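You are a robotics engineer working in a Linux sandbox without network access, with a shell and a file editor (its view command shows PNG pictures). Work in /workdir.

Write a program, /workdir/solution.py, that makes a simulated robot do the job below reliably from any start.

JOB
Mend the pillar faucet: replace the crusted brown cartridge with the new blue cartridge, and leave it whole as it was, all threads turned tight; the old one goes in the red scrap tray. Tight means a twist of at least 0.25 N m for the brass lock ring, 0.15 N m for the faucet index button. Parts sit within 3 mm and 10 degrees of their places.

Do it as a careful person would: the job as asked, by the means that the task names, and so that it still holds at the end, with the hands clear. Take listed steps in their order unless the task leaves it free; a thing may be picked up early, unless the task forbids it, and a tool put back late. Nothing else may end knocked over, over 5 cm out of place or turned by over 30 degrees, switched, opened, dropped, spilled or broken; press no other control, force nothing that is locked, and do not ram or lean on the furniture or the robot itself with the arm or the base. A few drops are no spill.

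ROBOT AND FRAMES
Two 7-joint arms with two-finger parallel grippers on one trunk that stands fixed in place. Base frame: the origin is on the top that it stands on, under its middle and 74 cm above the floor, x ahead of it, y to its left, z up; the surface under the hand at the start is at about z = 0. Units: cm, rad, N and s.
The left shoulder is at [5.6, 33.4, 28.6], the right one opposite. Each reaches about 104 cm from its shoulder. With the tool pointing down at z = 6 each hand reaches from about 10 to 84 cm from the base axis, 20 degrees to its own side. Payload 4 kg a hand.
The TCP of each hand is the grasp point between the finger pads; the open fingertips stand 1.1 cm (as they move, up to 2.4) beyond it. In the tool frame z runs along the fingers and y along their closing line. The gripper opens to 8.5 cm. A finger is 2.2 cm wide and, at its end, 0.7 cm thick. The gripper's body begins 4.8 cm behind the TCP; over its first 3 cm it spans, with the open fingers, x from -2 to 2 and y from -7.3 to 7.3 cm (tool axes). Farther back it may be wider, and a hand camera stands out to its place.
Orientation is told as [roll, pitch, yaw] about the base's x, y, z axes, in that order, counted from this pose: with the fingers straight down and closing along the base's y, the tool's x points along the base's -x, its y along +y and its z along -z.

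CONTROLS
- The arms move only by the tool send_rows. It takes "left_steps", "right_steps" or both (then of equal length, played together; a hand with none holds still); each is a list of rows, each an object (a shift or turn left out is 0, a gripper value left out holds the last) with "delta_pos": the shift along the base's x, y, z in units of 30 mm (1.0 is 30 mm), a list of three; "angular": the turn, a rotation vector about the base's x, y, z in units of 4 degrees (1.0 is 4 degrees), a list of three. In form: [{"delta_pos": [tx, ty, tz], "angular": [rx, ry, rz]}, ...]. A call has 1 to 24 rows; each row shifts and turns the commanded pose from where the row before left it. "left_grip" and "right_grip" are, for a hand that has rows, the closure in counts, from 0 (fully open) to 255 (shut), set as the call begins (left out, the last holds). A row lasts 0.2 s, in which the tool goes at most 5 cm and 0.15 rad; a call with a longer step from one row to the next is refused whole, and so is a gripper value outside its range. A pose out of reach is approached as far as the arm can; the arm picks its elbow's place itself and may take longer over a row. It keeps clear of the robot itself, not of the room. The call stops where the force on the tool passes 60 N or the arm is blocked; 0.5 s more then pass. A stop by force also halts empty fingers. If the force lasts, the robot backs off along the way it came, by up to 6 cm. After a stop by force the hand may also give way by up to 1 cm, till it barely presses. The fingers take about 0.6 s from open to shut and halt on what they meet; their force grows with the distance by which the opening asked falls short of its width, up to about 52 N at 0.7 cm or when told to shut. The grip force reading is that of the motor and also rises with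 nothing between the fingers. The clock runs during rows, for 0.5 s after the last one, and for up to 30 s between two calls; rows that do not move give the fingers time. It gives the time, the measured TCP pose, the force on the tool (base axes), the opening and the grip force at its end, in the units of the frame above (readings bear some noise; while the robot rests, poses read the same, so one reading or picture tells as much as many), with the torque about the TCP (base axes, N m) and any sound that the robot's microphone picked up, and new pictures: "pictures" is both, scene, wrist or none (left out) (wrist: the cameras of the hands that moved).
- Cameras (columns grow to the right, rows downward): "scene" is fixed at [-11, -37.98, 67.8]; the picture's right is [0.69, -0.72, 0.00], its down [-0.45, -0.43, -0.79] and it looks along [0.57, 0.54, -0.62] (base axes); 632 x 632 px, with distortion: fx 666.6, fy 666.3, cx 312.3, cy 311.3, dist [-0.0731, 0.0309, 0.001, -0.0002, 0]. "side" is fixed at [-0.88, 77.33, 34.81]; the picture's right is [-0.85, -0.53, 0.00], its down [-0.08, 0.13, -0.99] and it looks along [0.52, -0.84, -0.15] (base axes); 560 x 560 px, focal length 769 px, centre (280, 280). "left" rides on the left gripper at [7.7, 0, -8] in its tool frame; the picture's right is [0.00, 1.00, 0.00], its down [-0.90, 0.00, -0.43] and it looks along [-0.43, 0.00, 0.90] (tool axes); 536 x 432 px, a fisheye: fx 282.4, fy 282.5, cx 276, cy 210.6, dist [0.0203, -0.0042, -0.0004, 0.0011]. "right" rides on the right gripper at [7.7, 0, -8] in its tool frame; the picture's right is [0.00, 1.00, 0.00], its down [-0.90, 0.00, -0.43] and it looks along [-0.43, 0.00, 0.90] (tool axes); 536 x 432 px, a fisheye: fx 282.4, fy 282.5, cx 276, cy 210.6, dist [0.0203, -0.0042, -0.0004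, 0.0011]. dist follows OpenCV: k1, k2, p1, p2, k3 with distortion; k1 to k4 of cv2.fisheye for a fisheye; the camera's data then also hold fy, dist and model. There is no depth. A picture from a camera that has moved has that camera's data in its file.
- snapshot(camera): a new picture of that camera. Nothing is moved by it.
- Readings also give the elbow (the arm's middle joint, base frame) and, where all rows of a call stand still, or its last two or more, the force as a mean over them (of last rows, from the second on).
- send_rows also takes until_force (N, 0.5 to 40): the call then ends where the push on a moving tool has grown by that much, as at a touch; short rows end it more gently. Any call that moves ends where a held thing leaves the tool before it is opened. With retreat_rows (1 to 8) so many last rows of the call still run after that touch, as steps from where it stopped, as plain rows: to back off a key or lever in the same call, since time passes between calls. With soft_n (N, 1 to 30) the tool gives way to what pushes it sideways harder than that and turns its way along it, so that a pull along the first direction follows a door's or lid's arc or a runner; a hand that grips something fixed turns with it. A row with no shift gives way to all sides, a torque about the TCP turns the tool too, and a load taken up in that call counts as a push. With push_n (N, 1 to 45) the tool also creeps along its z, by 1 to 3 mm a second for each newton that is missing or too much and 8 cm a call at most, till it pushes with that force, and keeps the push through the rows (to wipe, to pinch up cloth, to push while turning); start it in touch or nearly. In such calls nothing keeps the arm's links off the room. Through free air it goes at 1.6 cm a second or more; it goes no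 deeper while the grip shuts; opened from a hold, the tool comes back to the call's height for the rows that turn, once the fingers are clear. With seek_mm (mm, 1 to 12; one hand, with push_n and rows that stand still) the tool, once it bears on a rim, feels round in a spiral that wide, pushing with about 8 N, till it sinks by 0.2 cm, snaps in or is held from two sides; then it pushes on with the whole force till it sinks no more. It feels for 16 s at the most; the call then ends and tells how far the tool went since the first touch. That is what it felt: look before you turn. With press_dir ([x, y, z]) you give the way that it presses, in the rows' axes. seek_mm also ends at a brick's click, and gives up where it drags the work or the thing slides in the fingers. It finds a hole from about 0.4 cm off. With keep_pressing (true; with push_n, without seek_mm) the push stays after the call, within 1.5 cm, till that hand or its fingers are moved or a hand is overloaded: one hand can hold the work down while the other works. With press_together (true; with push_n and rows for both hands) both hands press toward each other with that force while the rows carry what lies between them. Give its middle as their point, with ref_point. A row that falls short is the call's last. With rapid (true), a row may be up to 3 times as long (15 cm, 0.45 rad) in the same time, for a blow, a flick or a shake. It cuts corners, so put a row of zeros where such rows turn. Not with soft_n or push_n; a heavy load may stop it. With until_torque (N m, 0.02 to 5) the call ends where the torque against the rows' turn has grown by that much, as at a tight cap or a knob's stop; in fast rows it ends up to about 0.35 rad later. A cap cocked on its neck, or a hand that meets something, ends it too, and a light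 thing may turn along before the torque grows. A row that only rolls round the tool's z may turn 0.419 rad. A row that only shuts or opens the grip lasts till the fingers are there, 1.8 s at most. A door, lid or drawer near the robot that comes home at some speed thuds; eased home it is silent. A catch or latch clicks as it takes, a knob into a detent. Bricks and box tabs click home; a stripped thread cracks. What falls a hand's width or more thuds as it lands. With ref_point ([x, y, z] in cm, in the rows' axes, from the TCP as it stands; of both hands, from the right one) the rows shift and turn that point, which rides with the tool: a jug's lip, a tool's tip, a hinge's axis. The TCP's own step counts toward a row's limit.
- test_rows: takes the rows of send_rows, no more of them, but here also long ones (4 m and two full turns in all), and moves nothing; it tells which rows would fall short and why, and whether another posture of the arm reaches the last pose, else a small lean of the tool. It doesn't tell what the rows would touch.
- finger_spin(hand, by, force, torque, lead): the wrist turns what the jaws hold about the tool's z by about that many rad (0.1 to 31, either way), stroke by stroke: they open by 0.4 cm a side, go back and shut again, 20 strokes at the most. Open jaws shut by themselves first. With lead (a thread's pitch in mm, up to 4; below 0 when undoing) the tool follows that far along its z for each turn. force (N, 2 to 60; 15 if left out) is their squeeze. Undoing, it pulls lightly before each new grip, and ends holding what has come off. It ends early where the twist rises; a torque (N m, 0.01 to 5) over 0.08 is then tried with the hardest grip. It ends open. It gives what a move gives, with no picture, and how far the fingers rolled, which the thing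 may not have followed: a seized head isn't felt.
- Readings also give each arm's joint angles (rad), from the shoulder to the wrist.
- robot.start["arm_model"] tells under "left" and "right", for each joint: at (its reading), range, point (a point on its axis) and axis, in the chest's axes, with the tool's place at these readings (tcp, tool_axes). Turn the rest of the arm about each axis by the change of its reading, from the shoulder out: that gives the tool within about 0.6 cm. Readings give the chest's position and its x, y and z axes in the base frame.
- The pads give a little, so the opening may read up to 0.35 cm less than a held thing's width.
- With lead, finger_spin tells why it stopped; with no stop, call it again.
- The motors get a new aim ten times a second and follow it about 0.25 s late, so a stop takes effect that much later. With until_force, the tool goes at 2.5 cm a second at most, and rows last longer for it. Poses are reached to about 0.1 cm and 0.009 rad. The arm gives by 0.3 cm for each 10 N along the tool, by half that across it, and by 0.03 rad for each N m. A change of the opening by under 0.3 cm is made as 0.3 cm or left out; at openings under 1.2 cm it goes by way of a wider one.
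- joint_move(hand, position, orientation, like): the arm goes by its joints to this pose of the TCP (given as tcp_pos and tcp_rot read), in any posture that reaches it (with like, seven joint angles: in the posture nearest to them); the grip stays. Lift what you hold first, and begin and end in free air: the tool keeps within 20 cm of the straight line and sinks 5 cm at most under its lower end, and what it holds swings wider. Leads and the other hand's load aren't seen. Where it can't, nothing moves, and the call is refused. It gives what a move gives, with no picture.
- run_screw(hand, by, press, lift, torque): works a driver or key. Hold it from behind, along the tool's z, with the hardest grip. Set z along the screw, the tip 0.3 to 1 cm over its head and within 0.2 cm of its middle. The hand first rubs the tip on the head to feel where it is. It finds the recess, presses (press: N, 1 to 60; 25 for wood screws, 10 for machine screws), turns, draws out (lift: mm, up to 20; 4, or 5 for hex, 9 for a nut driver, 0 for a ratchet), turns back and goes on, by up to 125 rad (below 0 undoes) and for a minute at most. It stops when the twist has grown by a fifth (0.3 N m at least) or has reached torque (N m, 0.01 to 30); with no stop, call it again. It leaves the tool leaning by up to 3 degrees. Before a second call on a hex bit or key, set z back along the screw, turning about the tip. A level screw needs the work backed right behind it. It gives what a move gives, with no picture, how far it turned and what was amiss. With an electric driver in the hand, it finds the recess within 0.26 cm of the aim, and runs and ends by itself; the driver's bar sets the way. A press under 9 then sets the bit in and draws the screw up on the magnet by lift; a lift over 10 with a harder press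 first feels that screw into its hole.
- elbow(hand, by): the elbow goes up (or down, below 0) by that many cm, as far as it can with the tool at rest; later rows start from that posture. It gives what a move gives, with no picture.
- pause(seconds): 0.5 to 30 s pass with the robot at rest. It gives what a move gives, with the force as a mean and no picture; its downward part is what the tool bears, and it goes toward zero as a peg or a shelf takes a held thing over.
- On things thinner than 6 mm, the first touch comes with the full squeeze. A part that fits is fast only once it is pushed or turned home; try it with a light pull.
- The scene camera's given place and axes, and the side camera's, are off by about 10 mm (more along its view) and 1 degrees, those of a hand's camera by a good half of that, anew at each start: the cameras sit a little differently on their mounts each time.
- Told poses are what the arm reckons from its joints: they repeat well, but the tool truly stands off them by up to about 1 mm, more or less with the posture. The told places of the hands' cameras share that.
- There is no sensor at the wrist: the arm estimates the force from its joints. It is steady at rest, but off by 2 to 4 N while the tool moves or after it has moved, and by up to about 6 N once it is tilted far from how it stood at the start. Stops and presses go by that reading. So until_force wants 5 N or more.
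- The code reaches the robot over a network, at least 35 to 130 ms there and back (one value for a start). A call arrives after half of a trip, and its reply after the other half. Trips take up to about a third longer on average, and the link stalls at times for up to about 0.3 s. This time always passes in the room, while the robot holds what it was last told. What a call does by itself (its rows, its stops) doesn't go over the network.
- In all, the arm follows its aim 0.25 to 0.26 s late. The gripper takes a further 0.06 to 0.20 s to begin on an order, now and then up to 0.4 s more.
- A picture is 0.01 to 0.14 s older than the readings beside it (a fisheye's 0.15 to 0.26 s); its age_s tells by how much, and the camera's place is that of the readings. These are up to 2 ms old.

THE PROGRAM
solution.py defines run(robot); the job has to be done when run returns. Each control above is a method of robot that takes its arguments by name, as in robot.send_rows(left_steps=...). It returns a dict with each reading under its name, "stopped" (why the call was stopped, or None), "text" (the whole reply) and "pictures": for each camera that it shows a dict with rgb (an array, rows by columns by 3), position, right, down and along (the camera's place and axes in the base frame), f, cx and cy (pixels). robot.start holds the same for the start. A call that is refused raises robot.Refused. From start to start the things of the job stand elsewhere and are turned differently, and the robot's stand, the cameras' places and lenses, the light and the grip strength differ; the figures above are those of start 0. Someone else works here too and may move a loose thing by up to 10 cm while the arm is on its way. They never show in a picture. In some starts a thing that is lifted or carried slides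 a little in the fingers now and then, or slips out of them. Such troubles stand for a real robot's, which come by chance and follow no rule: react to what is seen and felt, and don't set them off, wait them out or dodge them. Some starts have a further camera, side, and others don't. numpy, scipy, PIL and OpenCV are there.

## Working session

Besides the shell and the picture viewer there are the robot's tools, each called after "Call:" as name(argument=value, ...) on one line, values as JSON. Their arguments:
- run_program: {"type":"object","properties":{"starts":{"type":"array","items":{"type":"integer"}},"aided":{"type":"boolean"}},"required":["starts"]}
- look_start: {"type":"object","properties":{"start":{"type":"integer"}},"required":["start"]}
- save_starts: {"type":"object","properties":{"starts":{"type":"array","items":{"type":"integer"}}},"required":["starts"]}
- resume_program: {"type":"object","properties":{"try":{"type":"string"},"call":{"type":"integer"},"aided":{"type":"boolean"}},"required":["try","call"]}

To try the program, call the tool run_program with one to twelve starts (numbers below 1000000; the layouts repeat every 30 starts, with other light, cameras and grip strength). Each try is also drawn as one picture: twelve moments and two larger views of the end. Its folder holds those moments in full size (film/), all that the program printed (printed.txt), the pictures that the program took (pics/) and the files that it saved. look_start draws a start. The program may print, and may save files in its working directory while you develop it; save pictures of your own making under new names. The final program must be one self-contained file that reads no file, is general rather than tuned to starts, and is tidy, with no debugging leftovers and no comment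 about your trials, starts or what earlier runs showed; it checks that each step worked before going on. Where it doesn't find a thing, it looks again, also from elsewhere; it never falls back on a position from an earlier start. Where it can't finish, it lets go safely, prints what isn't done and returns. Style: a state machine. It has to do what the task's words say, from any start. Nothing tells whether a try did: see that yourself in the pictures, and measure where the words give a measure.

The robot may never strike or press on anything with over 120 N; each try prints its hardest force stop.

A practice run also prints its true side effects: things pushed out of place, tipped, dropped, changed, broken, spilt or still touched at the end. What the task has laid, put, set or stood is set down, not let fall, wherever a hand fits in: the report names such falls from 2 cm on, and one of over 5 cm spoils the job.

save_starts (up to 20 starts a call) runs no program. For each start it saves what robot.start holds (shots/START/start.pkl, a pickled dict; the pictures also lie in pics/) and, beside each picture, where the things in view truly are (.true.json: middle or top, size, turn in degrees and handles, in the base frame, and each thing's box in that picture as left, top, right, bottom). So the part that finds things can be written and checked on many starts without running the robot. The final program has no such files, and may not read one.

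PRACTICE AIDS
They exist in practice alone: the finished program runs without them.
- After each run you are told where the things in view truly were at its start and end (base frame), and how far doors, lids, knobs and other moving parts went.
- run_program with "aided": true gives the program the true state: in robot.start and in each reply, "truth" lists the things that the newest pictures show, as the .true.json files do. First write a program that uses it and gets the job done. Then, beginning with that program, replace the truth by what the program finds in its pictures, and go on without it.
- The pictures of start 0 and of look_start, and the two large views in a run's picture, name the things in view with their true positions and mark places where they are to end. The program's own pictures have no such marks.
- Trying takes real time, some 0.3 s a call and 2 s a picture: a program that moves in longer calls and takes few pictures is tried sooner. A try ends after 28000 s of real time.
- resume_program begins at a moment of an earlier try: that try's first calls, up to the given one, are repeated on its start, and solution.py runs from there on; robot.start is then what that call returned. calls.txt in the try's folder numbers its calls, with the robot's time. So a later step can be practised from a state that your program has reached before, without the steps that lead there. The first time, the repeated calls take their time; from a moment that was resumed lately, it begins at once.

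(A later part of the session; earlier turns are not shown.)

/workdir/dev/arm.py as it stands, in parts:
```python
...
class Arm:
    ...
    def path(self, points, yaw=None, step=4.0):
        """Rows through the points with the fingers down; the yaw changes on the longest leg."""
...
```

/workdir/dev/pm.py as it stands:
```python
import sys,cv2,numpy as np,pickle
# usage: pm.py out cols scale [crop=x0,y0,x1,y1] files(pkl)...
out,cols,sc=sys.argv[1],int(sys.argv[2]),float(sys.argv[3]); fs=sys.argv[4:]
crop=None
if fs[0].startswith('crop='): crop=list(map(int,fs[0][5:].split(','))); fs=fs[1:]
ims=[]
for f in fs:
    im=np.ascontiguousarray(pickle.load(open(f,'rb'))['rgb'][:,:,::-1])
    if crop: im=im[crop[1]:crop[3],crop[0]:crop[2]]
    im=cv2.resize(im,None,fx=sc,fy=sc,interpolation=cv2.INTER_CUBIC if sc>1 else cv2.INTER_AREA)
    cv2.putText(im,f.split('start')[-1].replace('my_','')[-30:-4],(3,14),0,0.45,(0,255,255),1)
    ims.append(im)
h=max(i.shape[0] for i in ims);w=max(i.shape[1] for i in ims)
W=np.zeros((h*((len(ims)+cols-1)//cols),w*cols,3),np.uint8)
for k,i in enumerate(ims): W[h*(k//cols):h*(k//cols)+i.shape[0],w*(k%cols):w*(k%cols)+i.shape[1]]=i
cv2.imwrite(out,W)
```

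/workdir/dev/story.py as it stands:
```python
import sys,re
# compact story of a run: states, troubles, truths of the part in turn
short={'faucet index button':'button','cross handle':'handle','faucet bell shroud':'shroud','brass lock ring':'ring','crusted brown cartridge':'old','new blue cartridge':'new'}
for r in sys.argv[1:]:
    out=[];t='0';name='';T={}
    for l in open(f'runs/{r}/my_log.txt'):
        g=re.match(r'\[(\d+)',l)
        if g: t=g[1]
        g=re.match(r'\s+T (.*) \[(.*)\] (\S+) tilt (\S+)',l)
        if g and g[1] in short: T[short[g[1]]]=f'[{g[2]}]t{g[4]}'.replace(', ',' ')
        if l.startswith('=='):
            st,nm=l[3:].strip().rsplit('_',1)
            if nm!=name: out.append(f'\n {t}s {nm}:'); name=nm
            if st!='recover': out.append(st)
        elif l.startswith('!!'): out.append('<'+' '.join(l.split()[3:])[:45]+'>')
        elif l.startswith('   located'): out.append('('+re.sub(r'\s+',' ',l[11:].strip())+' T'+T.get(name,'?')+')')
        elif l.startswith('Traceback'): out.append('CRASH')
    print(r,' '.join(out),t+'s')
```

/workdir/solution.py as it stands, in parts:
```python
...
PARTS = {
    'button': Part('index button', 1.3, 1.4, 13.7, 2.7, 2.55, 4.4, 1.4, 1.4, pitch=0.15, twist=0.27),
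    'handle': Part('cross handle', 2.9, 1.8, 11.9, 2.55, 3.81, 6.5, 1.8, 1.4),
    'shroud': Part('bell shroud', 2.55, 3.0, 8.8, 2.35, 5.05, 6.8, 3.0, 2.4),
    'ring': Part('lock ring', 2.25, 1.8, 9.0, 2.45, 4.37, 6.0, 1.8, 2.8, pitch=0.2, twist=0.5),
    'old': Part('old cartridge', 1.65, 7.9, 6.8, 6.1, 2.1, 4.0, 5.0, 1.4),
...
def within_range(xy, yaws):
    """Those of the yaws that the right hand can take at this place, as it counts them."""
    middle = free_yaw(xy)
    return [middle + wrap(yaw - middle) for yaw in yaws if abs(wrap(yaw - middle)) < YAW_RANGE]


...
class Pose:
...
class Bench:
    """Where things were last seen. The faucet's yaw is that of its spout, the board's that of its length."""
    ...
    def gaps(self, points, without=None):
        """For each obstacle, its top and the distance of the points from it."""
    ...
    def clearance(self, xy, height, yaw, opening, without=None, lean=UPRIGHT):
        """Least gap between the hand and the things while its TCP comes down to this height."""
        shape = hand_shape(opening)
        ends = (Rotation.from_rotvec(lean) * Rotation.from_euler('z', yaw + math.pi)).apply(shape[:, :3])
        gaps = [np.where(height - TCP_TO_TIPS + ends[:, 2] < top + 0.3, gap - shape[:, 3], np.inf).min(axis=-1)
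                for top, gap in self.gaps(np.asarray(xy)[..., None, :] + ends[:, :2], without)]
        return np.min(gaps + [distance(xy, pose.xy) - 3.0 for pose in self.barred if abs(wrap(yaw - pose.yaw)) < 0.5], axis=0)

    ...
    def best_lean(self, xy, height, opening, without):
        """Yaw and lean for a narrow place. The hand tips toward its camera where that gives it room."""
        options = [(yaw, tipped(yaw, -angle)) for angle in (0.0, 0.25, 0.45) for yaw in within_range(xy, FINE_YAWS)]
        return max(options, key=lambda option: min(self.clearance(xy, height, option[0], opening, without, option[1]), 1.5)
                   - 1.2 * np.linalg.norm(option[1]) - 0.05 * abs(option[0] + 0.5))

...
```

```bash
cd /workdir && python3 dev/pm.py v/f138.png 3 1.0 runs/053_start138/my_079_*.pkl runs/053_start138/my_080_*.pkl runs/053_start138/my_088_*.pkl runs/053_start138/my_096_*.pkl runs/053_start138/my_103_*.pkl runs/053_start138/my_133_*.pkl; awk '/== pick_fallen_button/{c++} c>=1' runs/053_start138/my_log.txt | grep -v "find \|agree\|look \|height" | head -70 | cut -c1-200
```

```text
== pick_fallen_button
[1013.2] r n=14 d=[0.94 -0.28 -0.05] w=1.83 o=4.4: p=[39.28 8.52 19.52] rot=[0.002 0.002 -2.878] F=[1.1 2.2 0.1] Tz=-0.02 w=4.41 gf=0.2 j7=-0.696 e=[23 -16 63]
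[1018.6] r n=24 d=[0.0 -0.0 -11.82] w=0.00 o=None: p=[39.28 8.49 7.73] rot=[0.002 0.002 -2.88] F=[-0.4 0.7 1.2] Tz=-0.05 w=4.41 gf=0.1 j7=-0.716 e=[26 -12 59]
[1019.8] r n=3 d=[0.0 -0.0 -1.48] w=0.00 o=None: p=[39.3 8.48 6.21] rot=[0.002 0.002 -2.88] F=[1.6 0.3 2.6] Tz=-0.05 w=4.41 gf=0.1 j7=-0.717 e=[27 -11 58]
[1021.0] r n=3 d=[0.0 0.0 0.0] w=0.00 o=None: p=[39.29 8.5 6.26] rot=[0.0 0.004 -2.88] F=[1.6 0.4 2.6] Tz=-0.04 w=4.41 gf=0.0 j7=-0.717 e=[27 -11 58]
   seen button [39.4   8.56] -180.0
[1022.0] r n=1 d=[0.1 0.1 0.0] w=-0.00 o=None: p=[39.41 8.62 6.28] rot=[0.0 0.002 -2.88] F=[1.0 -0.3 1.6] Tz=-0.08 w=4.41 gf=0.0 j7=-0.717 e=[27 -11 58]
[1023.2] r n=3 d=[0.0 0.0 -1.5] w=-0.00 o=None: p=[39.48 8.62 4.96] rot=[0.0 -0.003 -2.88] F=[1.8 1.2 5.1] Tz=0.01 w=4.41 gf=0.0 j7=-0.714 e=[27 -11 57]
[1024.2] r n=2 d=[-0.08 -0.06 -0.26] w=-0.00 o=None: p=[39.47 8.6 4.85] rot=[-0.002 -0.01 -2.882] F=[3.8 1.6 7.9] Tz=0.06 w=4.41 gf=0.0 j7=-0.709 e=[27 -11 57]
[1025.3] r n=2 d=[-0.05 -0.03 -0.1] w=0.00 o=None: p=[39.49 8.63 4.86] rot=[-0.002 -0.007 -2.875] F=[3.8 0.5 10.2] Tz=0.09 w=4.41 gf=0.1 j7=-0.707 e=[27 -11 57]
[1026.4] r n=4 d=[0.0 0.0 -1.2] w=-0.00 o=None: p=[39.56 8.67 4.79] rot=[0.0 -0.007 -2.875] F=[1.3 0.7 0.1] Tz=-0.03 w=4.41 gf=0.1 j7=-0.705 e=[28 -11 57]
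     | stopped in row 2 (right hand): the force on the tool changed by as much as was asked; the commanded pose now lies on the row's line, as far along as t
!! PICK_FALLEN button the fingers do not get round the index button
== recover_button
[1027.6] r n=3 d=[0.0 0.0 0.0] w=0.00 o=None: p=[39.57 8.7 4.82] rot=[-0.002 -0.004 -2.875] F=[1.2 0.6 0.3] Tz=-0.03 w=4.41 gf=0.1 j7=-0.707 e=[27 -11 57]
[1029.0] r n=1 d=[0.0 0.0 0.0] w=0.00 o=4.8: p=[39.57 8.7 4.82] rot=[-0.002 -0.005 -2.875] F=[0.9 0.6 0.2] Tz=-0.05 w=4.8 gf=0.1 j7=-0.707 e=[27 -11 57]
[1031.6] r n=10 d=[0.0 0.0 14.71] w=-0.00 o=None: p=[39.58 8.64 19.54] rot=[-0.002 -0.004 -2.875] F=[1.0 2.0 -0.6] Tz=-0.1 w=4.8 gf=0.1 j7=-0.682 e=[23 -15 63]
== locate_button
[1032.7] r n=2 d=[-6.5 -0.11 -0.04] w=0.00 o=None: p=[33.1 8.52 19.48] rot=[-0.002 0.002 -2.874] F=[2.5 2.0 -0.1] Tz=-0.06 w=4.8 gf=0.0 j7=-0.792 e=[20 -16 65]
[1035.3] r n=6 d=[0.0 0.0 0.0] w=2.35 o=None: p=[33.11 8.54 19.52] rot=[0.003 0.005 -0.524] F=[0.9 2.2 0.0] Tz=0.09 w=4.8 gf=0.0 j7=0.904 e=[38 -22 54]
[1038.1] r elbow: p=[33.06 8.54 19.49] rot=[0.002 0.004 -0.527] F=[-0.2 0.8 -0.2] Tz=0.08 w=4.8 gf=0.0 j7=1.482 e=[22 -17 64]
[1039.1] r n=2 d=[6.34 0.02 0.01] w=-0.00 o=4.4: p=[39.48 8.58 19.5] rot=[0.0 0.005 -0.527] F=[-0.8 1.4 0.5] Tz=0.04 w=4.41 gf=0.0 j7=1.587 e=[25 -17 62]
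[1040.3] r n=3 d=[0.0 0.0 0.0] w=0.00 o=None: p=[39.43 8.56 19.49] rot=[0.002 0.004 -0.527] F=[-0.6 1.6 0.2] Tz=0.02 w=4.41 gf=0.1 j7=1.585 e=[25 -17 62]
[1041.3] r n=1 d=[-0.3 0.0 0.0] w=-0.00 o=None: p=[39.12 8.55 19.49] rot=[0.002 0.004 -0.527] F=[0.7 2.0 0.1] Tz=-0.06 w=4.41 gf=0.1 j7=1.58 e=[25 -17 62]
[1042.5] r n=3 d=[0.0 0.0 0.0] w=0.00 o=None: p=[39.14 8.54 19.49] rot=[0.002 0.004 -0.527] F=[0.9 2.0 0.1] Tz=-0.03 w=4.41 gf=0.0 j7=1.58 e=[25 -17 62]
[1043.8] r n=2 d=[0.0 0.0 0.0] w=-0.79 o=None: p=[39.05 8.56 19.54] rot=[-0.004 0.004 -1.312] F=[1.3 1.2 1.0] Tz=0.01 w=4.41 gf=0.0 j7=1.11 e=[18 -11 62]
[1045.1] r n=3 d=[0.0 0.0 0.0] w=0.00 o=None: p=[39.07 8.56 19.51] rot=[-0.004 0.002 -1.307] F=[1.2 1.4 0.9] Tz=-0.01 w=4.41 gf=0.0 j7=1.114 e=[18 -11 62]
[1046.3] r n=2 d=[0.0 0.0 0.0] w=-0.79 o=None: p=[39.02 8.6 19.54] rot=[0.0 0.002 -2.098] F=[0.7 1.9 -0.3] Tz=-0.13 w=4.41 gf=0.1 j7=0.627 e=[12 -4 59]
[1048.2] r elbow: p=[39.11 8.58 19.5] rot=[0.0 0.002 -2.094] F=[0.6 2.4 1.1] Tz=-0.15 w=4.41 gf=0.0 j7=0.358 e=[17 -10 62]
[1049.5] r n=3 d=[0.0 0.0 0.0] w=0.00 o=None: p=[39.1 8.58 19.48] rot=[0.0 0.0 -2.094] F=[0.6 2.5 1.2] Tz=-0.15 w=4.41 gf=0.0 j7=0.36 e=[17 -10 62]
[1050.6] r n=2 d=[-6.03 -0.05 0.0] w=-0.00 o=None: p=[33.08 8.55 19.58] rot=[0.002 0.003 -2.093] F=[1.5 0.2 -0.6] Tz=-0.06 w=4.41 gf=0.1 j7=0.258 e=[14 -12 64]
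[1052.4] r n=4 d=[0.0 0.0 0.0] w=-1.57 o=None: p=[33.08 8.58 19.49] rot=[0.002 0.003 2.616] F=[1.1 2.3 0.3] Tz=0.1 w=4.41 gf=0.0 j7=-0.705 e=[2 3 51]
[1055.5] r elbow: p=[33.05 8.54 19.54] rot=[0.0 0.004 2.62] F=[1.2 0.8 0.3] Tz=0.14 w=4.41 gf=0.2 j7=-1.337 e=[14 -12 64]
[1056.5] r n=2 d=[6.05 0.02 -0.04] w=0.00 o=None: p=[39.14 8.54 19.4] rot=[0.003 0.0 2.62] F=[-0.6 1.3 0.5] Tz=0.0 w=4.41 gf=0.0 j7=-1.241 e=[18 -11 63]
[1057.7] r n=3 d=[0.0 0.0 0.0] w=0.00 o=None: p=[39.12 8.55 19.5] rot=[0.0 0.004 2.62] F=[-1.1 1.7 0.4] Tz=-0.03 w=4.41 gf=0.1 j7=-1.243 e=[18 -11 62]
[1059.2] r n=3 d=[-0.0 0.0 0.0] w=-1.05 o=None: p=[39.06 8.55 19.49] rot=[-0.002 -0.001 1.567] F=[1.4 1.2 -0.5] Tz=-0.02 w=4.41 gf=0.2 j7=-1.902 e=[10 -2 57]
[1061.4] r elbow: p=[39.19 8.52 19.48] rot=[0.002 0.0 1.571] F=[0.1 0.8 0.5] Tz=-0.04 w=4.41 gf=0.1 j7=-2.236 e=[17 -10 62]
[1062.6] r n=3 d=[0.0 0.0 0.0] w=0.00 o=None: p=[39.18 8.52 19.44] rot=[0.002 0.0 1.571] F=[0.0 0.8 0.3] Tz=-0.05 w=4.41 gf=0.1 j7=-2.236 e=[17 -10 62]
   located fallen button [39.28  8.52] 0
== pick_fallen_button
[1065.4] r n=10 d=[0.09 0.0 0.02] w=1.31 o=4.4: p=[39.27 8.5 19.5] rot=[0.004 -0.002 2.883] F=[1.5 0.9 0.6] Tz=0.02 w=4.41 gf=0.1 j7=-1.086 e=[20 -13 63]
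[1070.8] r n=24 d=[0.0 0.0 -11.82] w=-0.00 o=None: p=[39.25 8.52 7.65] rot=[0.004 -0.002 2.882] F=[0.7 0.7 1.9] Tz=-0.02 w=4.41 gf=0.1 j7=-1.07 e=[23 -9 59]
[1072.1] r n=3 d=[0.0 0.0 -1.48] w=0.00 o=None: p=[39.26 8.5 6.2] rot=[0.004 -0.002 2.882] F=[1.2 1.3 0.4] Tz=0.12 w=4.41 gf=0.0 j7=-1.066 e=[24 -9 58]
[1073.3] r n=3 d=[0.0 0.0 0.0] w=0.00 o=None: p=[39.26 8.5 6.23] rot=[0.004 -0.002 2.882] F=[1.1 1.4 0.6] Tz=0.15 w=4.41 gf=0.1 j7=-1.066 e=[24 -9 58]
   seen button [39.28  8.42] -180.0
[1074.2] r n=1 d=[0.0 -0.1 0.0] w=-0.00 o=None: p=[39.22 8.42 6.22] rot=[0.004 -0.002 2.882] F=[1.0 1.8 0.1] Tz=0.1 w=4.41 gf=0.0 j7=-1.066 e=[24 -9 58]
[1075.4] r n=3 d=[0.0 0.0 -1.5] w=-0.00 o=None: p=[39.24 8.51 5.17] rot=[0.007 -0.003 2.882] F=[-0.9 1.9 7.8] Tz=0.07 w=4.44 gf=1.8 j7=-1.065 e=[24 -8 58]
[1076.4] r n=2 d=[0.04 -0.09 -0.47] w=-0.00 o=None: p=[39.23 8.52 5.17] rot=[0.002 0.0 2.881] F=[-2.0 1.7 15.8] Tz=-0.01 w=4.47 gf=2.8 j7=-1.065 e=[24 -8 58]
[1077.4] r n=2 d=[0.05 -0.1 -0.47] w=0.00 o=None: p=[39.25 8.55 5.14] rot=[0.007 -0.004 2.882] F=[-4.4 0.7 24.2] Tz=-0.02 w=4.53 gf=5.4 j7=-1.065 e=[24 -8 58]
!! PICK_FALLEN button the hand does not get to its place
== recover_button
[1078.6] r n=3 d=[0.0 0.0 0.0] w=0.00 o=None: p=[39.25 8.55 5.14] rot=[0.007 -0.004 2.882] F=[-4.5 0.5 24.5] Tz=-0.03 w=4.53 gf=5.8 j7=-1.066 e=[24 -8 58]
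[1081.0] r n=1 d=[0.0 0.0 0.0] w=0.00 o=4.8: p=[39.23 8.49 5.15] rot=[0.014 -0.005 2.882] F=[0.3 2.2 -0.5] Tz=-0.04 w=4.8 gf=0.0 j7=-1.068 e=[24 -8 57]
[1083.8] r n=11 d=[0.0 0.0 15.74] w=0.00 o=None: p=[39.32 8.25 19.53] rot=[-0.005 0.006 2.881] F=[0.7 1.2 -2.3] Tz=-0.11 w=4.8 gf=0.0 j7=-1.087 e=[20 -14 63]
== locate_button
[1084.8] r n=2 d=[-6.24 0.28 -0.03] w=-0.00 o=None: p=[33.09 8.54 19.47] rot=[-0.005 0.006 2.88] F=[1.3 1.5 0.0] Tz=-0.13 w=4.8 gf=0.1 j7=-1.196 e=[17 -14 65]
[1087.8] r n=8 d=[0.0 0.0 0.0] w=2.88 o=None: p=[33.09 8.5 19.54] rot=[0.0 -0.001 -0.524] F=[1.3 1.6 1.1] Tz=0.06 w=4.8 gf=0.1 j7=0.983 e=[36 -22 57]
[1090.3] r elbow: p=[33.06 8.49 19.47] rot=[-0.002 -0.002 -0.527] F=[2.7 1.5 0.1] Tz=-0.09 w=4.8 gf=0.0 j7=1.477 e=[22 -17 64]
[1091.4] r n=2 d=[6.22 -0.07 0.03] w=-0.00 o=4.4: p=[39.33 8.44 19.53] rot=[-0.003 0.0 -0.527] F=[0.1 1.3 -0.9] Tz=-0.06 w=4.41 gf=0.0 j7=1.58 e=[25 -17 62]
[1092.6] r n=3 d=[0.0 0.0 0.0] w=0.00 o=None: p=[39.28 8.43 19.54] rot=[-0.002 -0.003 -0.527] F=[0.3 1.4 -0.7] Tz=-0.07 w=4.41 gf=0.0 j7=1.578 e=[25 -17 63]
[1093.5] r n=1 d=[-0.1 0.1 0.0] w=-0.00 o=None: p=[39.18 8.51 19.53] rot=[-0.002 -0.002 -0.527] F=[0.7 1.5 -0.9] Tz=-0.05 w=4.41 gf=0.1 j7=1.576 e=[25 -17 62]
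[1094.8] r n=3 d=[0.0 0.0 0.0] w=0.00 o=None: p=[39.19 8.51 19.53] rot=[-0.002 -0.002 -0.527] F=[0.7 1.4 -0.9] Tz=-0.07 w=4.41 gf=0.0 j7=1.576 e=[25 -17 62]
[1096.2] r n=3 d=[0.0 0.0 0.0] w=-1.05 o=None: p=[39.17 8.54 19.58] rot=[-0.003 -0.003 -1.576] F=[2.1 0.3 1.5] Tz=-0.12 w=4.41 gf=0.0 j7=0.923 e=[16 -9 62]
[1097.4] r n=3 d=[0.0 0.0 0.0] w=0.00 o=None: p=[39.18 8.54 19.6] rot=[-0.003 -0.003 -1.576] F=[1.8 1.1 1.6] Tz=-0.08 w=4.41 gf=0.0 j7=0.922 e=[16 -9 62]
[1098.7] r n=2 d=[0.0 0.0 0.0] w=-0.79 o=None: p=[39.24 8.52 19.56] rot=[-0.005 0.0 -2.363] F=[0.3 1.6 -0.1] Tz=-0.05 w=4.41 gf=0.1 j7=0.449 e=[10 -2 57]
[1100.9] r elbow: p=[39.21 8.54 19.53] rot=[-0.005 0.0 -2.358] F=[1.0 0.9 0.7] Tz=-0.12 w=4.41 gf=0.4 j7=0.082 e=[18 -11 63]
[1102.1] r n=3 d=[0.0 0.0 0.0] w=0.00 o=None: p=[39.2 8.53 19.51] rot=[-0.005 0.0 -2.358] F=[1.1 1.0 0.7] Tz=-0.13 w=4.41 gf=0.0 j7=0.084 e=[18 -11 62]
[1103.2] r n=2 d=[-6.13 -0.01 -0.03] w=0.00 o=None: p=[33.07 8.51 19.51] rot=[-0.005 0.002 -2.358] F=[1.8 1.7 0.0] Tz=-0.03 w=4.41 gf=0.0 j7=-0.017 e=[14 -12 64]
[1105.1] r n=4 d=[0.0 0.0 0.0] w=-1.57 o=None: p=[33.07 8.56 19.51] rot=[-0.002 -0.002 2.353] F=[0.8 0.8 -1.5] Tz=-0.1 w=4.41 gf=0.0 j7=-0.981 e=[2 2 51]
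[1108.0] r elbow: p=[33.11 8.51 19.5] rot=[-0.002 -0.003 2.354] F=[0.6 1.9 -1.1] Tz=-0.07 w=4.41 gf=0.0 j7=-1.545 e=[13 -12 64]
```

View /workdir/v/f138.png

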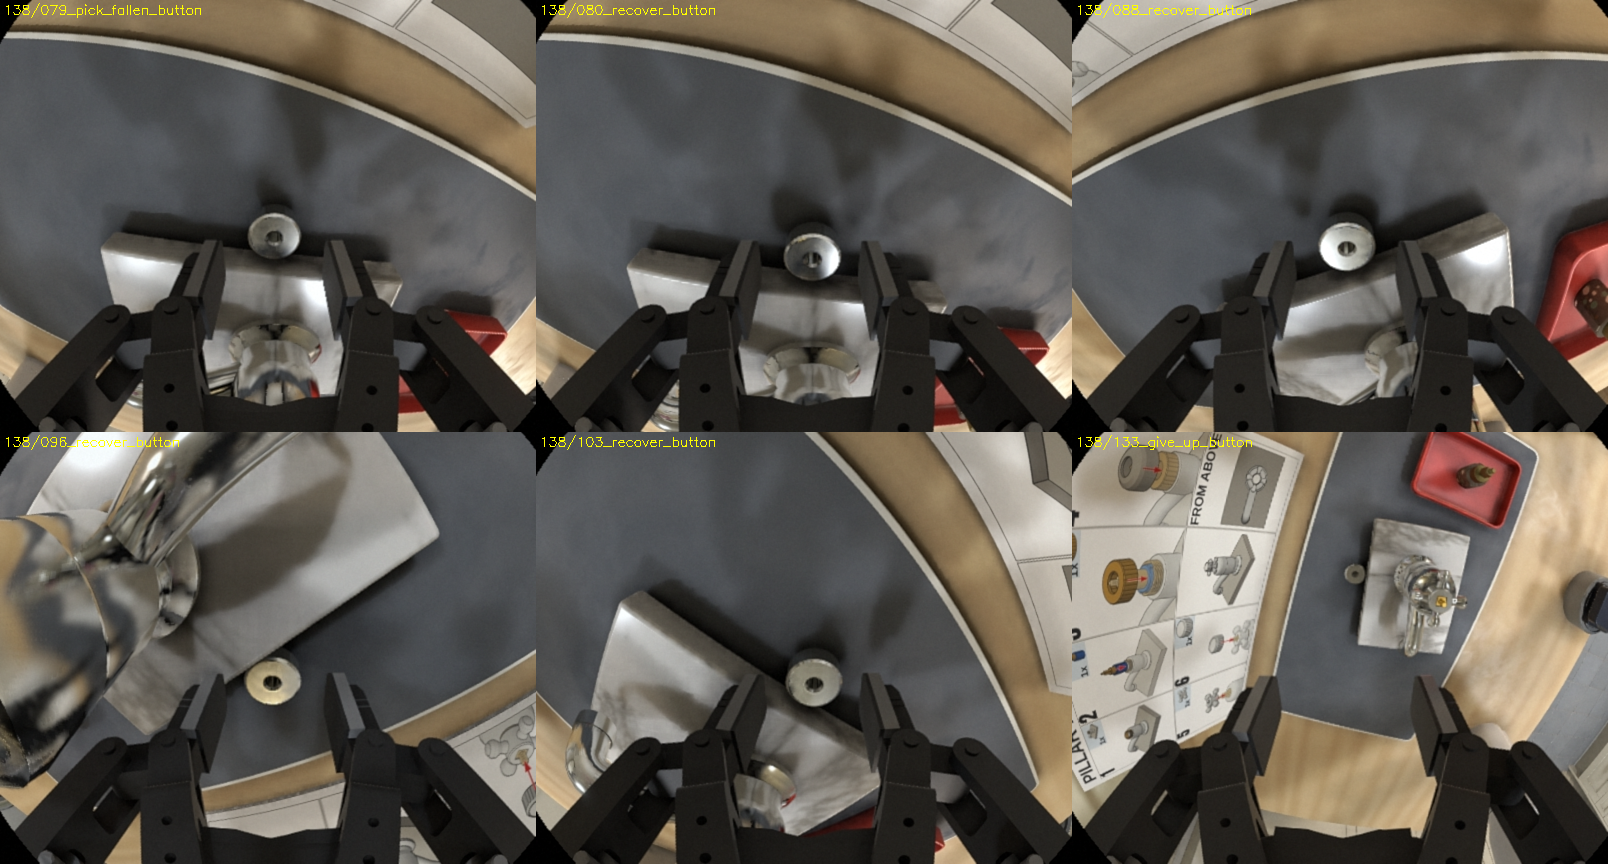

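```bash
cd /workdir && ls dev | tr '\n' ' '; echo; ls -t dev/*probe* 2>/dev/null | head -3; cat $(ls -t dev/*probe* 2>/dev/null | head -1); cat build.sh final.sh; cat dev/ed.py; python3 dev/story.py 053_start121 | cut -c1-1500
```

```text
arm.py casts.pkl data.py droptest.py e1.py ed.py env.py faces.pkl fault.py fault2.py final_037.py final_049.py final_052.py flip.py ik.py kin.py lg.py lib.py meet.py mont.py mounts.pkl parktest.py pm.py post.py pp.py short.py slides.py src_031 src_036 src_037 src_048 src_049 src_052 src_before_locate stats.py story.py t1.py t10.py t11.py t12.py t13.py t14.py t15.py t16.py t17.py t18.py t19.py t2.py t20.py t21.py t22.py t23.py t24.py t25.py t26.py t27.py t28.pkl t28.py t29.py t3.py t30.py t31.py t32.py t33.py t34.py t35.pkl t35.py t36.py t37.py t38.py t4.py t5.py t6.py t7.py t8.py t9.py tw.py un.py vs.py yaws.py yaws2.py 
#!/bin/sh
cd /workdir
cat src/a_head.py src/b_arm.py src/d_room.py src/c_sight.py src/c_eye.py src/e_job.py > solution.py
python -c "import ast;ast.parse(open('solution.py').read())"
#!/bin/sh
cd /workdir
python - <<'P'
import re, ast
s=''.join(open('src/'+f).read() for f in 'a_head.py b_arm.py d_room.py c_sight.py c_eye.py e_job.py'.split())
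L=[l for l in s.split('\n') if not l.endswith('# DEV')]
s='\n'.join(L)
s=re.sub(r'\n{4,}','\n\n\n',s)
s=re.sub(r'\n{3,}(    \S)',r'\n\n\1',s)
s=s.rstrip('\n')+'\n'
t=ast.parse(s); open('solution.py','w').write(s)
words=re.findall(r'[A-Za-z_]\w*',s)
defs=set()
for n in ast.walk(t):
    if isinstance(n,(ast.FunctionDef,ast.ClassDef)): defs.add(n.name)
    if isinstance(n,ast.Name) and isinstance(n.ctx,ast.Store): defs.add(n.id)
    if isinstance(n,ast.Attribute) and isinstance(n.ctx,ast.Store): defs.add(n.attr)
    if isinstance(n,ast.arg): defs.add(n.arg)
    if isinstance(n,ast.alias): defs.add(n.asname or n.name)
print('used once:',sorted(d for d in defs if words.count(d)<2))
import builtins
print('undefined:',sorted({n.id for n in ast.walk(t) if isinstance(n,ast.Name) and n.id not in defs and not hasattr(builtins,n.id)}))
for f in ast.walk(t):
    if isinstance(f,ast.FunctionDef):
        st={n.id for n in ast.walk(f) if isinstance(n,ast.Name) and isinstance(n.ctx,ast.Store)}|{a.arg for a in f.args.args}
        ld={n.id for n in ast.walk(f) if isinstance(n,ast.Name) and isinstance(n.ctx,ast.Load)}
        if st-ld-{'_','self'}: print('unused in',f.name,st-ld-{'_','self'})
print(len(s.split('\n')),'lines, longest',max(map(len,s.split('\n'))), 'over 130:',sum(len(l)>130 for l in s.split('\n')))
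P
grep -n "DEV\|LOG\|truth\|pickle\|open(" solution.py
def sub(f, pairs):
    f='/workdir/src/'+f; s=open(f).read()
    for a,b in pairs:
        assert s.count(a)==1,(f,a,s.count(a))
        s=s.replace(a,b)
    open(f,'w').write(s)
def between(f,a,b):
    s=open('/workdir/src/'+f).read(); i=s.index(a); return s[i:s.index(b,i)]
053_start121 
 0s button: survey take_off put_away <test drop> locate (button [32.37 7.35] 0 T[32.3 7.4 3.7]t0) pick put_away 
 188s handle: take_off put_away 
 224s shroud: take_off put_away 
 299s ring: take_off put_away 
 398s old: take_off put_away 
 472s new: pick place fasten 
 592s ring: pick place <test drop> locate (ring [35.74 3.54] 0 T[35.6 3.6 1.7]t0) pick <the fingers do not get round the lock ring> locate (ring [35.72 3.56] 0 T[35.6 3.6 1.7]t0) pick <the fingers did not close on the part> locate (ring [35.57 2.51] 0 T[35.5 2.5 1.7]t0) pick <the fingers do not get round the lock ring> locate (ring [35.57 2.5 ] 0 T[35.5 2.5 1.7]t0) pick <the fingers do not get round the lock ring> locate (ring [35.58 2.53] 0 T[35.5 2.5 1.7]t0) pick <the fingers do not get round the lock ring> locate (ring [35.51 2.5 ] 0 T[35.5 2.5 1.7]t0) pick <the fingers do not get round the lock ring> locate (ring [35.51 2.51] 0 T[35.5 2.5 1.7]t0) pick <the fingers do not get round the lock ring> locate (ring [35.49 2.5 ] 0 T[35.5 2.5 1.7]t0) give_up 1106s
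```

```bash
cd /workdir && for s in 121 138; do echo == $s; grep -n "calibrated\|grey\|find board" runs/053_start$s/my_log.txt | head -3; grep -n "   faucet \[" runs/053_start$s/my_log.txt | tail -1; grep -n "find tray" runs/053_start$s/my_log.txt | tail -1; grep -n "seen " runs/053_start$s/my_log.txt | tail -22; grep -n -A3 "located" runs/053_start$s/my_log.txt | tail -40 | grep -v "find\|look" | cut -c1-120; done; head -5 runs/053_start138/calls.txt
```

```text
== 121
14:     T grey work board [32.0, 12.1, 0.4] -87.0 tilt 0
44:   calibrated [-2.7900e-01  2.7500e-01  2.0100e-01 -4.0000e-03  1.0000e-03  0.0000e+00
46:     find board [32.28 11.99] 1.61 fit 0.76 
463:   faucet [27.34  8.84] -92.7
1038:     find tray [29.37 -4.67] -1.54 fit 0.91 
407:   seen new [22.68 30.94] -180.0
417:   seen new [22.71 31.01] -180.0
425:   seen new [22.78 31.04] -180.0
432:   seen new [22.8 31. ] -180.0
440:   seen new [22.79 30.96] -180.0
449:   seen new [22.77 31.05] -225.0
503:   seen ring [41.01  0.99] 1369.4
511:   seen ring [41.    0.96] 1369.4
585:   seen ring [35.63  3.54] -180.0
593:   seen ring [35.82  3.47] -180.0
664:   seen ring [35.66  3.52] -180.0
672:   seen ring [35.63  3.52] -180.0
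745:   seen ring [35.5   2.52] -180.0
752:   seen ring [35.7   2.49] -180.0
815:   seen ring [35.52  2.51] -180.0
822:   seen ring [35.48  2.45] -180.0
884:   seen ring [35.51  2.49] -180.0
891:   seen ring [35.53  2.62] -180.0
960:   seen ring [35.48  2.46] -180.0
970:   seen ring [35.72  2.55] -180.0
1040:   seen ring [35.5   2.51] -180.0
1050:   seen ring [35.64  2.39] -180.0
--
576:   located ring [35.74  3.54] 0
577-== pick_ring
578-[649.6] r n=24 d=[-0.26 0.18 0.0] w=3.35 o=6.0: p=[35.84 3.57 19.5] rot=[0.002 -0.002 -1.36] F=[0.6 -2.7 0.1] Tz=-0.
579-[651.4] r n=6 d=[-0.07 0.04 0.0] w=0.84 o=6.0: p=[35.8 3.67 19.42] rot=[0.0 -0.002 -0.52] F=[1.1 -2.0 -0.7] Tz=0.03 
--
654:   located ring [35.72  3.56] 0
655-== pick_ring
656-[712.9] r n=3 d=[-3.99 8.69 0.0] w=0.00 o=None: p=[32.09 11.99 19.45] rot=[0.002 0.009 1.571] F=[1.7 -2.3 0.5] Tz=0.
657-[717.2] r n=11 d=[0.0 0.0 0.0] w=4.19 o=None: p=[32.13 11.96 19.49] rot=[0.004 0.002 -0.525] F=[0.5 -1.8 0.9] Tz=0.0
--
735:   located ring [35.57  2.51] 0
736-== pick_ring
737-[780.9] r n=3 d=[-3.84 9.82 0.0] w=0.00 o=None: p=[32.12 12.06 19.58] rot=[-0.002 -0.004 1.567] F=[0.8 -1.1 -1.4] Tz
738-[786.0] r n=11 d=[0.0 0.0 0.0] w=4.19 o=None: p=[31.99 12.1 19.51] rot=[-0.002 -0.002 -0.531] F=[0.4 -2.6 0.9] Tz=0.
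--
805:   located ring [35.57  2.5 ] 0
806-== pick_ring
807-[844.8] r n=3 d=[-3.84 9.77 0.0] w=0.00 o=None: p=[32.05 12.08 19.6] rot=[0.0 0.0 1.829] F=[0.3 -2.9 0.5] Tz=-0.03 w
808-[849.5] r n=10 d=[0.0 0.0 0.0] w=3.93 o=None: p=[32.02 12.15 19.58] rot=[0.007 -0.002 -0.525] F=[-0.8 -3.5 0.3] Tz=0
--
874:   located ring [35.58  2.53] 0
875-== pick_ring
876-[900.7] r n=3 d=[-3.86 9.75 0.0] w=-0.00 o=None: p=[32.03 12.01 19.47] rot=[0.0 0.002 1.569] F=[0.9 -3.0 -0.1] Tz=0.
877-[905.0] r n=11 d=[0.0 0.0 0.0] w=4.19 o=None: p=[32.09 12.02 19.42] rot=[0.002 -0.002 -0.524] F=[0.0 -3.5 1.1] Tz=0.
--
950:   located ring [35.51  2.5 ] 0
951-== pick_ring
952-[960.7] r n=2 d=[-2.3 5.85 -0.03] w=0.00 o=None: p=[32.07 12.09 19.43] rot=[0.0 0.003 1.829] F=[-0.1 -1.9 1.3] Tz=0.
953-[965.4] r n=10 d=[0.0 0.0 0.0] w=3.93 o=None: p=[32.0 12.11 19.44] rot=[0.003 -0.002 -0.525] F=[0.1 -1.8 0.7] Tz=0.0
--
1030:   located ring [35.51  2.51] 0
1031-== pick_ring
1032-[1030.2] r n=2 d=[-2.24 5.84 0.0] w=0.00 o=None: p=[32.04 12.07 19.43] rot=[0.005 0.003 1.834] F=[0.8 -2.8 0.1] Tz=
1033-[1034.0] r n=10 d=[0.0 0.0 0.0] w=3.93 o=None: p=[32.11 12.05 19.48] rot=[0.002 0.004 -0.522] F=[0.6 -2.3 1.1] Tz=0
--
1111:   located ring [35.49  2.5 ] 0
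1112-== give_up_ring
1113-[1101.2] l n=1 d=[0.0 0.0 0.0] w=0.00 o=1.5: p=[35.95 59.98 36.03] rot=[0.003 -0.004 1.003] F=[-0.4 -0.3 -0.6] Tz=-
1114-[1102.0] l n=1 d=[0.0 0.0 0.0] w=-0.00 o=None: p=[35.97 59.99 36.02] rot=[0.003 -0.004 1.003] F=[-0.1 -0.8 0.1] Tz=
== 138
14:     T grey work board [33.2, 8.4, 0.4] -93.0 tilt 0
44:   calibrated [ 1.4500e-01  4.9500e-01  3.6200e-01 -1.0000e-03  2.0000e-03  1.0000e-03
46:     find board [33.22  8.74] 1.53 fit 0.74 
838:   faucet [31.74  6.49] -82.2
860:     find tray [29.2  -7.91] 1.53 fit 0.85 
453:   seen new [26.58 31.32] -180.0
461:   seen new [26.6  31.27] -180.0
471:   seen new [26.5  31.27] 15.0
526:   seen ring [41.88 -4.28] 1386.8
533:   seen ring [41.86 -4.31] 1386.8
608:   seen ring [36.82  2.39] -180.0
615:   seen ring [36.72  2.48] -180.0
639:   seen ring [27.83 27.91] -180.0
648:   seen ring [27.64 28.11] -180.0
655:   seen ring [27.59 28.03] -180.0
762:   seen shroud [34.27 24.08] -67.1
768:   seen shroud [34.28 24.09] -67.1
818:   seen handle [42.09 20.65] -75.7
825:   seen handle [42.16 20.63] -74.6
862:   seen button [42.61  9.79] 1386.8
869:   seen button [42.62  9.72] 1386.8
933:   seen button [39.4   8.56] -180.0
994:   seen button [39.28  8.42] -180.0
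1056:   seen button [39.2  8.6] -180.0
1116:   seen button [39.38  8.52] -180.0
1174:   seen button [39.28  8.45] -180.0
1288:   seen button [39.3   8.67] -180.0
--
925:   located fallen button [39.3   8.46] 0
926-== pick_fallen_button
927-[1013.2] r n=14 d=[0.94 -0.28 -0.05] w=1.83 o=4.4: p=[39.28 8.52 19.52] rot=[0.002 0.002 -2.878] F=[1.1 2.2 0.1] Tz=
928-[1018.6] r n=24 d=[0.0 -0.0 -11.82] w=0.00 o=None: p=[39.28 8.49 7.73] rot=[0.002 0.002 -2.88] F=[-0.4 0.7 1.2] Tz=-
--
986:   located fallen button [39.28  8.52] 0
987-== pick_fallen_button
988-[1065.4] r n=10 d=[0.09 0.0 0.02] w=1.31 o=4.4: p=[39.27 8.5 19.5] rot=[0.004 -0.002 2.883] F=[1.5 0.9 0.6] Tz=0.02 
989-[1070.8] r n=24 d=[0.0 0.0 -11.82] w=-0.00 o=None: p=[39.25 8.52 7.65] rot=[0.004 -0.002 2.882] F=[0.7 0.7 1.9] Tz=-
--
1045:   located fallen button [39.3  8.5] 0
1046-== pick_fallen_button
1047-[1116.1] r n=2 d=[-6.12 -0.0 0.03] w=0.00 o=None: p=[33.01 8.5 19.51] rot=[-0.002 -0.007 1.573] F=[2.1 2.1 1.0] Tz=
1048-[1120.3] r n=11 d=[0.0 0.0 0.0] w=4.19 o=None: p=[33.08 8.52 19.6] rot=[0.0 -0.002 -0.525] F=[1.5 0.4 -1.2] Tz=0.11
--
1105:   located fallen button [39.28  8.52] 0
1106-== pick_fallen_button
1107-[1174.9] r n=2 d=[-5.47 0.02 0.0] w=-0.00 o=None: p=[33.03 8.41 19.46] rot=[-0.005 0.002 1.827] F=[2.0 1.9 -0.4] Tz
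1108-[1177.0] r n=6 d=[0.0 0.0 0.0] w=2.09 o=None: p=[33.14 8.44 19.53] rot=[0.0 0.005 -2.356] F=[0.6 1.1 -1.3] Tz=0.18 
--
1166:   located fallen button [39.28  8.55] 0
1167-== pick_fallen_button
1168-[1230.1] r n=4 d=[3.59 0.03 -0.05] w=0.52 o=4.4: p=[39.25 8.59 19.45] rot=[0.002 -0.003 2.358] F=[0.1 1.5 -0.4] Tz=
1169-[1235.5] r n=24 d=[0.0 -0.0 -11.82] w=-0.00 o=None: p=[39.27 8.55 7.72] rot=[0.001 -0.003 2.354] F=[0.2 0.8 1.6] Tz
--
1223:   located fallen button [39.3   8.55] 0
1224-== pick_fallen_button
1225-[1281.0] r n=1 d=[-2.57 0.04 0.02] w=-0.00 o=None: p=[33.09 8.52 19.47] rot=[-0.002 -0.003 1.834] F=[-0.2 2.1 0.7] 
1226-[1284.4] r n=9 d=[0.0 0.0 0.0] w=3.40 o=None: p=[33.17 8.53 19.54] rot=[0.005 -0.005 -1.045] F=[0.9 0.8 -0.5] Tz=0.
--
1277:   located fallen button [39.3   8.57] 0
1278-== pick_fallen_button
1279-[1327.8] r n=1 d=[-2.61 -0.04 -0.02] w=0.00 o=None: p=[33.1 8.44 19.43] rot=[-0.004 0.0 1.834] F=[1.6 3.0 -0.1] Tz=
1280-[1330.6] r n=7 d=[0.0 0.0 0.0] w=2.62 o=None: p=[33.14 8.5 19.51] rot=[0.004 -0.002 -1.829] F=[-0.2 1.4 -1.6] Tz=-0
--
1337:   located fallen button [39.3   8.55] 0
1338-== pick_fallen_button
1339-[1382.8] r n=1 d=[3.73 -0.0 -0.03] w=0.00 o=4.4: p=[39.36 8.45 19.46] rot=[0.0 0.002 1.834] F=[1.1 1.9 0.1] Tz=0.05
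1340-[1388.3] r n=24 d=[0.0 0.0 -11.82] w=-0.00 o=None: p=[39.83 8.49 9.09] rot=[0.013 -0.005 1.834] F=[0.1 0.0 1.0] Tz=
1 0.8 s send_rows
2 4.2 s send_rows
3 6.6 s joint_move
4 7.4 s send_rows
5 8.2 s send_rows
```

```bash
cd /workdir && ./build.sh && cat > dev/t39.py <<'E'
import sys; sys.path.insert(0,'/workdir')
import solution as S, numpy as np, math
S.LOG=lambda *a:None
def mk(f,fy,b,by,t,ty,mounted,loose):
    B=S.Bench(); B.faucet=S.Pose(np.array(f),math.radians(fy+180)); B.board=S.Pose(np.array(b),by); B.tray=S.Pose(np.array(t),ty); B.mounted=mounted
    B.loose={k:S.Pose(np.array(v)) for k,v in loose.items()}; B.loose['old']=B.tray; return B
cases=[(mk((27.34,8.84),-92.7,(32.28,11.99),1.61,(29.37,-4.67),-1.54,['new'],{}),'ring',(35.74,3.54)),
(mk((27.34,8.84),-92.7,(32.28,11.99),1.61,(29.37,-4.67),-1.54,['new'],{}),'ring',(35.5,2.5)),
(mk((31.74,6.49),-82.2,(33.22,8.74),1.53,(29.2,-7.91),1.53,['new','ring','shroud','handle'],{}),'button',(39.3,8.5))]
for B,n,xy in cases:
    p=S.PARTS[n]; xy=np.array(xy)
    print(n,xy,[(round(t,1),round(float(g),1)) for t,g in B.gaps(xy,n) if g<8])
    print(' grip',[(round(y,2),round(float(B.clearance(xy,0.8+p.hold,y,p.opening,n)),1)) for y in S.within_range(xy,S.FINE_YAWS)])
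    y,l=B.best_lean(xy,0.8+p.hold,p.opening,n); print(' best',y,np.linalg.norm(l),B.clearance(xy,0.8+p.hold,y,p.opening,n,l))
    print(' shut',[(round(y,2),round(float(B.clearance(xy,0.8+p.height+2.36,y,0,n)),1)) for y in S.within_range(xy,S.FINE_YAWS)])
E
python3 dev/t39.py; grep -n "^\[.*r n=.*o=6.0" runs/053_start121/my_log.txt | tail -16 | cut -c1-130
```

```text
ring [35.74  3.54] [(10.0, 7.1), (2.8, 2.4), (3.2, 3.0)]
 grip [(np.float64(0.0), -0.3), (np.float64(-4.71), -1.8), (np.float64(-4.45), -1.8), (np.float64(-4.19), -0.9), (np.float64(-3.93), -0.5), (np.float64(-3.67), -0.5), (np.float64(-3.4), -0.6), (np.float64(-3.14), -0.3), (np.float64(-2.88), -0.4), (np.float64(-2.62), -0.7), (np.float64(-2.36), -1.3), (np.float64(-2.09), -1.7), (np.float64(-1.83), -1.8), (np.float64(-1.57), -1.8), (np.float64(-1.31), -1.8), (np.float64(-1.05), -0.9), (np.float64(-0.79), -2.6), (np.float64(-0.52), -3.3), (np.float64(-0.26), -2.2)]
 best 0.0 0.0 -0.27856037029185376
 shut [(np.float64(0.0), 1.1), (np.float64(-4.71), 1.2), (np.float64(-4.45), 1.0), (np.float64(-4.19), 1.0), (np.float64(-3.93), 0.9), (np.float64(-3.67), 1.0), (np.float64(-3.4), 1.0), (np.float64(-3.14), 1.1), (np.float64(-2.88), 1.0), (np.float64(-2.62), 1.0), (np.float64(-2.36), 1.0), (np.float64(-2.09), 1.0), (np.float64(-1.83), 1.1), (np.float64(-1.57), 1.2), (np.float64(-1.31), 1.0), (np.float64(-1.05), 1.0), (np.float64(-0.79), -0.5), (np.float64(-0.52), -1.2), (np.float64(-0.26), -0.1)]
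ring [35.5  2.5] [(10.0, 7.5), (2.8, 2.2), (3.2, 2.0), (9.1, 7.8)]
 grip [(np.float64(0.0), -0.5), (np.float64(-4.71), -1.7), (np.float64(-4.45), -0.8), (np.float64(-4.19), -0.6), (np.float64(-3.93), -0.7), (np.float64(-3.67), -0.0), (np.float64(-3.4), -0.1), (np.float64(-3.14), -0.5), (np.float64(-2.88), -0.6), (np.float64(-2.62), -0.9), (np.float64(-2.36), -1.5), (np.float64(-2.09), -1.9), (np.float64(-1.83), -1.8), (np.float64(-1.57), -1.7), (np.float64(-1.31), -0.8), (np.float64(-1.05), -1.3), (np.float64(-0.79), -2.7), (np.float64(-0.52), -2.7), (np.float64(-0.26), -1.2)]
 best -3.6651914291880914 0.0 -0.04161795660753853
 shut [(np.float64(0.0), 0.7), (np.float64(-4.71), 0.7), (np.float64(-4.45), 0.6), (np.float64(-4.19), 0.5), (np.float64(-3.93), 0.5), (np.float64(-3.67), 0.5), (np.float64(-3.4), 0.6), (np.float64(-3.14), 0.7), (np.float64(-2.88), 0.6), (np.float64(-2.62), 0.5), (np.float64(-2.36), 0.5), (np.float64(-2.09), 0.5), (np.float64(-1.83), 0.6), (np.float64(-1.57), 0.7), (np.float64(-1.31), 0.6), (np.float64(-1.05), 0.5), (np.float64(-0.79), -0.6), (np.float64(-0.52), -0.6), (np.float64(-0.26), 0.6)]
button [39.3  8.5] [(14.7, 7.1), (10.8, 5.6), (11.8, 5.3), (13.7, 4.9), (10.0, 5.0), (7.5, 6.6), (2.8, 1.6)]
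 grip [(np.float64(0.0), -3.7), (np.float64(-4.71), -1.9), (np.float64(-4.45), -1.9), (np.float64(-4.19), -1.9), (np.float64(-3.93), -1.7), (np.float64(-3.67), -1.3), (np.float64(-3.4), -0.7), (np.float64(-3.14), -0.1), (np.float64(-2.88), -0.1), (np.float64(-2.62), -0.7), (np.float64(-2.36), -1.3), (np.float64(-2.09), -1.7), (np.float64(-1.83), -1.9), (np.float64(-1.57), -1.9), (np.float64(-1.31), -1.9), (np.float64(-1.05), -1.9), (np.float64(-0.79), -1.7), (np.float64(-0.52), -1.3), (np.float64(-0.26), -1.7)]
 best -2.879793265790643 0.0 -0.07122084178952015
 shut [(np.float64(0.0), -3.7), (np.float64(-4.71), -0.2), (np.float64(-4.45), -0.4), (np.float64(-4.19), -0.2), (np.float64(-3.93), 0.1), (np.float64(-3.67), 0.1), (np.float64(-3.4), 0.1), (np.float64(-3.14), 0.2), (np.float64(-2.88), 0.2), (np.float64(-2.62), 0.1), (np.float64(-2.36), 0.1), (np.float64(-2.09), 0.1), (np.float64(-1.83), 0.1), (np.float64(-1.57), -0.2), (np.float64(-1.31), -0.4), (np.float64(-1.05), -0.2), (np.float64(-0.79), 0.1), (np.float64(-0.52), 0.1), (np.float64(-0.26), -1.7)]
810:[853.7] r n=3 d=[3.61 -9.64 0.0] w=0.00 o=6.0: p=[35.59 2.45 19.59] rot=[0.009 0.002 -0.525] F=[0.9 -2.3 -0.3] Tz=0.01 w=5.96 
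816:[856.5] r n=4 d=[-0.05 0.01 0.0] w=0.52 o=6.0: p=[35.59 2.49 19.55] rot=[0.003 0.003 -0.005] F=[0.2 -1.9 -0.4] Tz=-0.07 w=5.96
830:[869.2] r n=1 d=[0.0 0.0 0.0] w=0.00 o=6.0: p=[35.53 2.5 5.14] rot=[0.0 0.0 -0.004] F=[-0.4 -2.1 3.7] Tz=0.02 w=5.96 gf=0.8 j7
835:[877.1] r n=3 d=[3.39 -9.58 0.0] w=0.00 o=6.0: p=[35.47 2.53 19.42] rot=[0.0 -0.004 -0.522] F=[0.2 -2.1 -0.5] Tz=0.04 w=5.96 g
879:[909.4] r n=3 d=[3.54 -9.47 0.07] w=0.00 o=6.0: p=[35.57 2.51 19.5] rot=[0.004 -0.002 -0.524] F=[0.2 -1.6 1.2] Tz=0.0 w=5.96 g
885:[912.6] r n=6 d=[-0.06 -0.03 0.0] w=-0.79 o=6.0: p=[35.56 2.54 19.45] rot=[-0.002 -0.002 -1.307] F=[-0.2 -2.8 0.6] Tz=-0.01 w=
899:[925.4] r n=1 d=[0.0 0.0 0.0] w=0.00 o=6.0: p=[35.54 2.63 4.92] rot=[-0.002 -0.001 -1.304] F=[-0.6 -2.2 2.0] Tz=-0.01 w=5.96 g
905:[935.4] r n=2 d=[2.26 -5.99 0.01] w=0.00 o=6.0: p=[34.24 6.0 19.53] rot=[0.003 -0.002 -0.525] F=[-0.9 0.3 -0.1] Tz=0.04 w=5.96
955:[970.2] r n=3 d=[3.54 -9.64 0.04] w=0.00 o=6.0: p=[35.59 2.46 19.42] rot=[0.003 0.0 -0.525] F=[-1.0 -1.4 1.5] Tz=0.01 w=5.96 g
964:[980.6] r n=3 d=[3.32 -9.48 -0.01] w=-0.00 o=6.0: p=[35.47 2.46 19.53] rot=[-0.005 0.0 -2.883] F=[-0.4 -0.6 1.8] Tz=0.09 w=5.9
978:[993.2] r n=1 d=[0.0 0.0 0.0] w=0.00 o=6.0: p=[35.69 2.59 5.1] rot=[0.0 -0.002 -2.883] F=[-1.7 -2.1 3.0] Tz=-0.05 w=5.96 gf=0.
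984:[1003.2] r n=2 d=[2.31 -6.01 0.05] w=-0.00 o=6.0: p=[34.36 6.07 19.53] rot=[0.005 0.002 -0.522] F=[0.3 -2.4 0.6] Tz=0.1 w=5.96
1035:[1038.4] r n=3 d=[3.44 -9.57 0.01] w=0.00 o=6.0: p=[35.56 2.42 19.44] rot=[0.003 0.006 -0.525] F=[0.5 -1.3 2.0] Tz=-0.05 w=5.
1044:[1049.2] r n=3 d=[3.42 -9.46 0.01] w=-0.00 o=6.0: p=[35.54 2.52 19.43] rot=[0.0 -0.003 1.834] F=[0.1 -1.8 0.4] Tz=-0.04 w=5.9
1061:[1064.9] r n=1 d=[0.0 0.0 0.0] w=0.00 o=6.0: p=[35.17 2.37 4.51] rot=[0.016 0.002 1.843] F=[-0.4 -3.7 3.6] Tz=0.12 w=6.11 gf=
1067:[1077.1] r n=2 d=[2.29 -6.11 -0.02] w=0.00 o=6.0: p=[34.38 5.89 19.45] rot=[0.007 0.002 -0.527] F=[0.7 -1.0 1.7] Tz=-0.07 w=6
```

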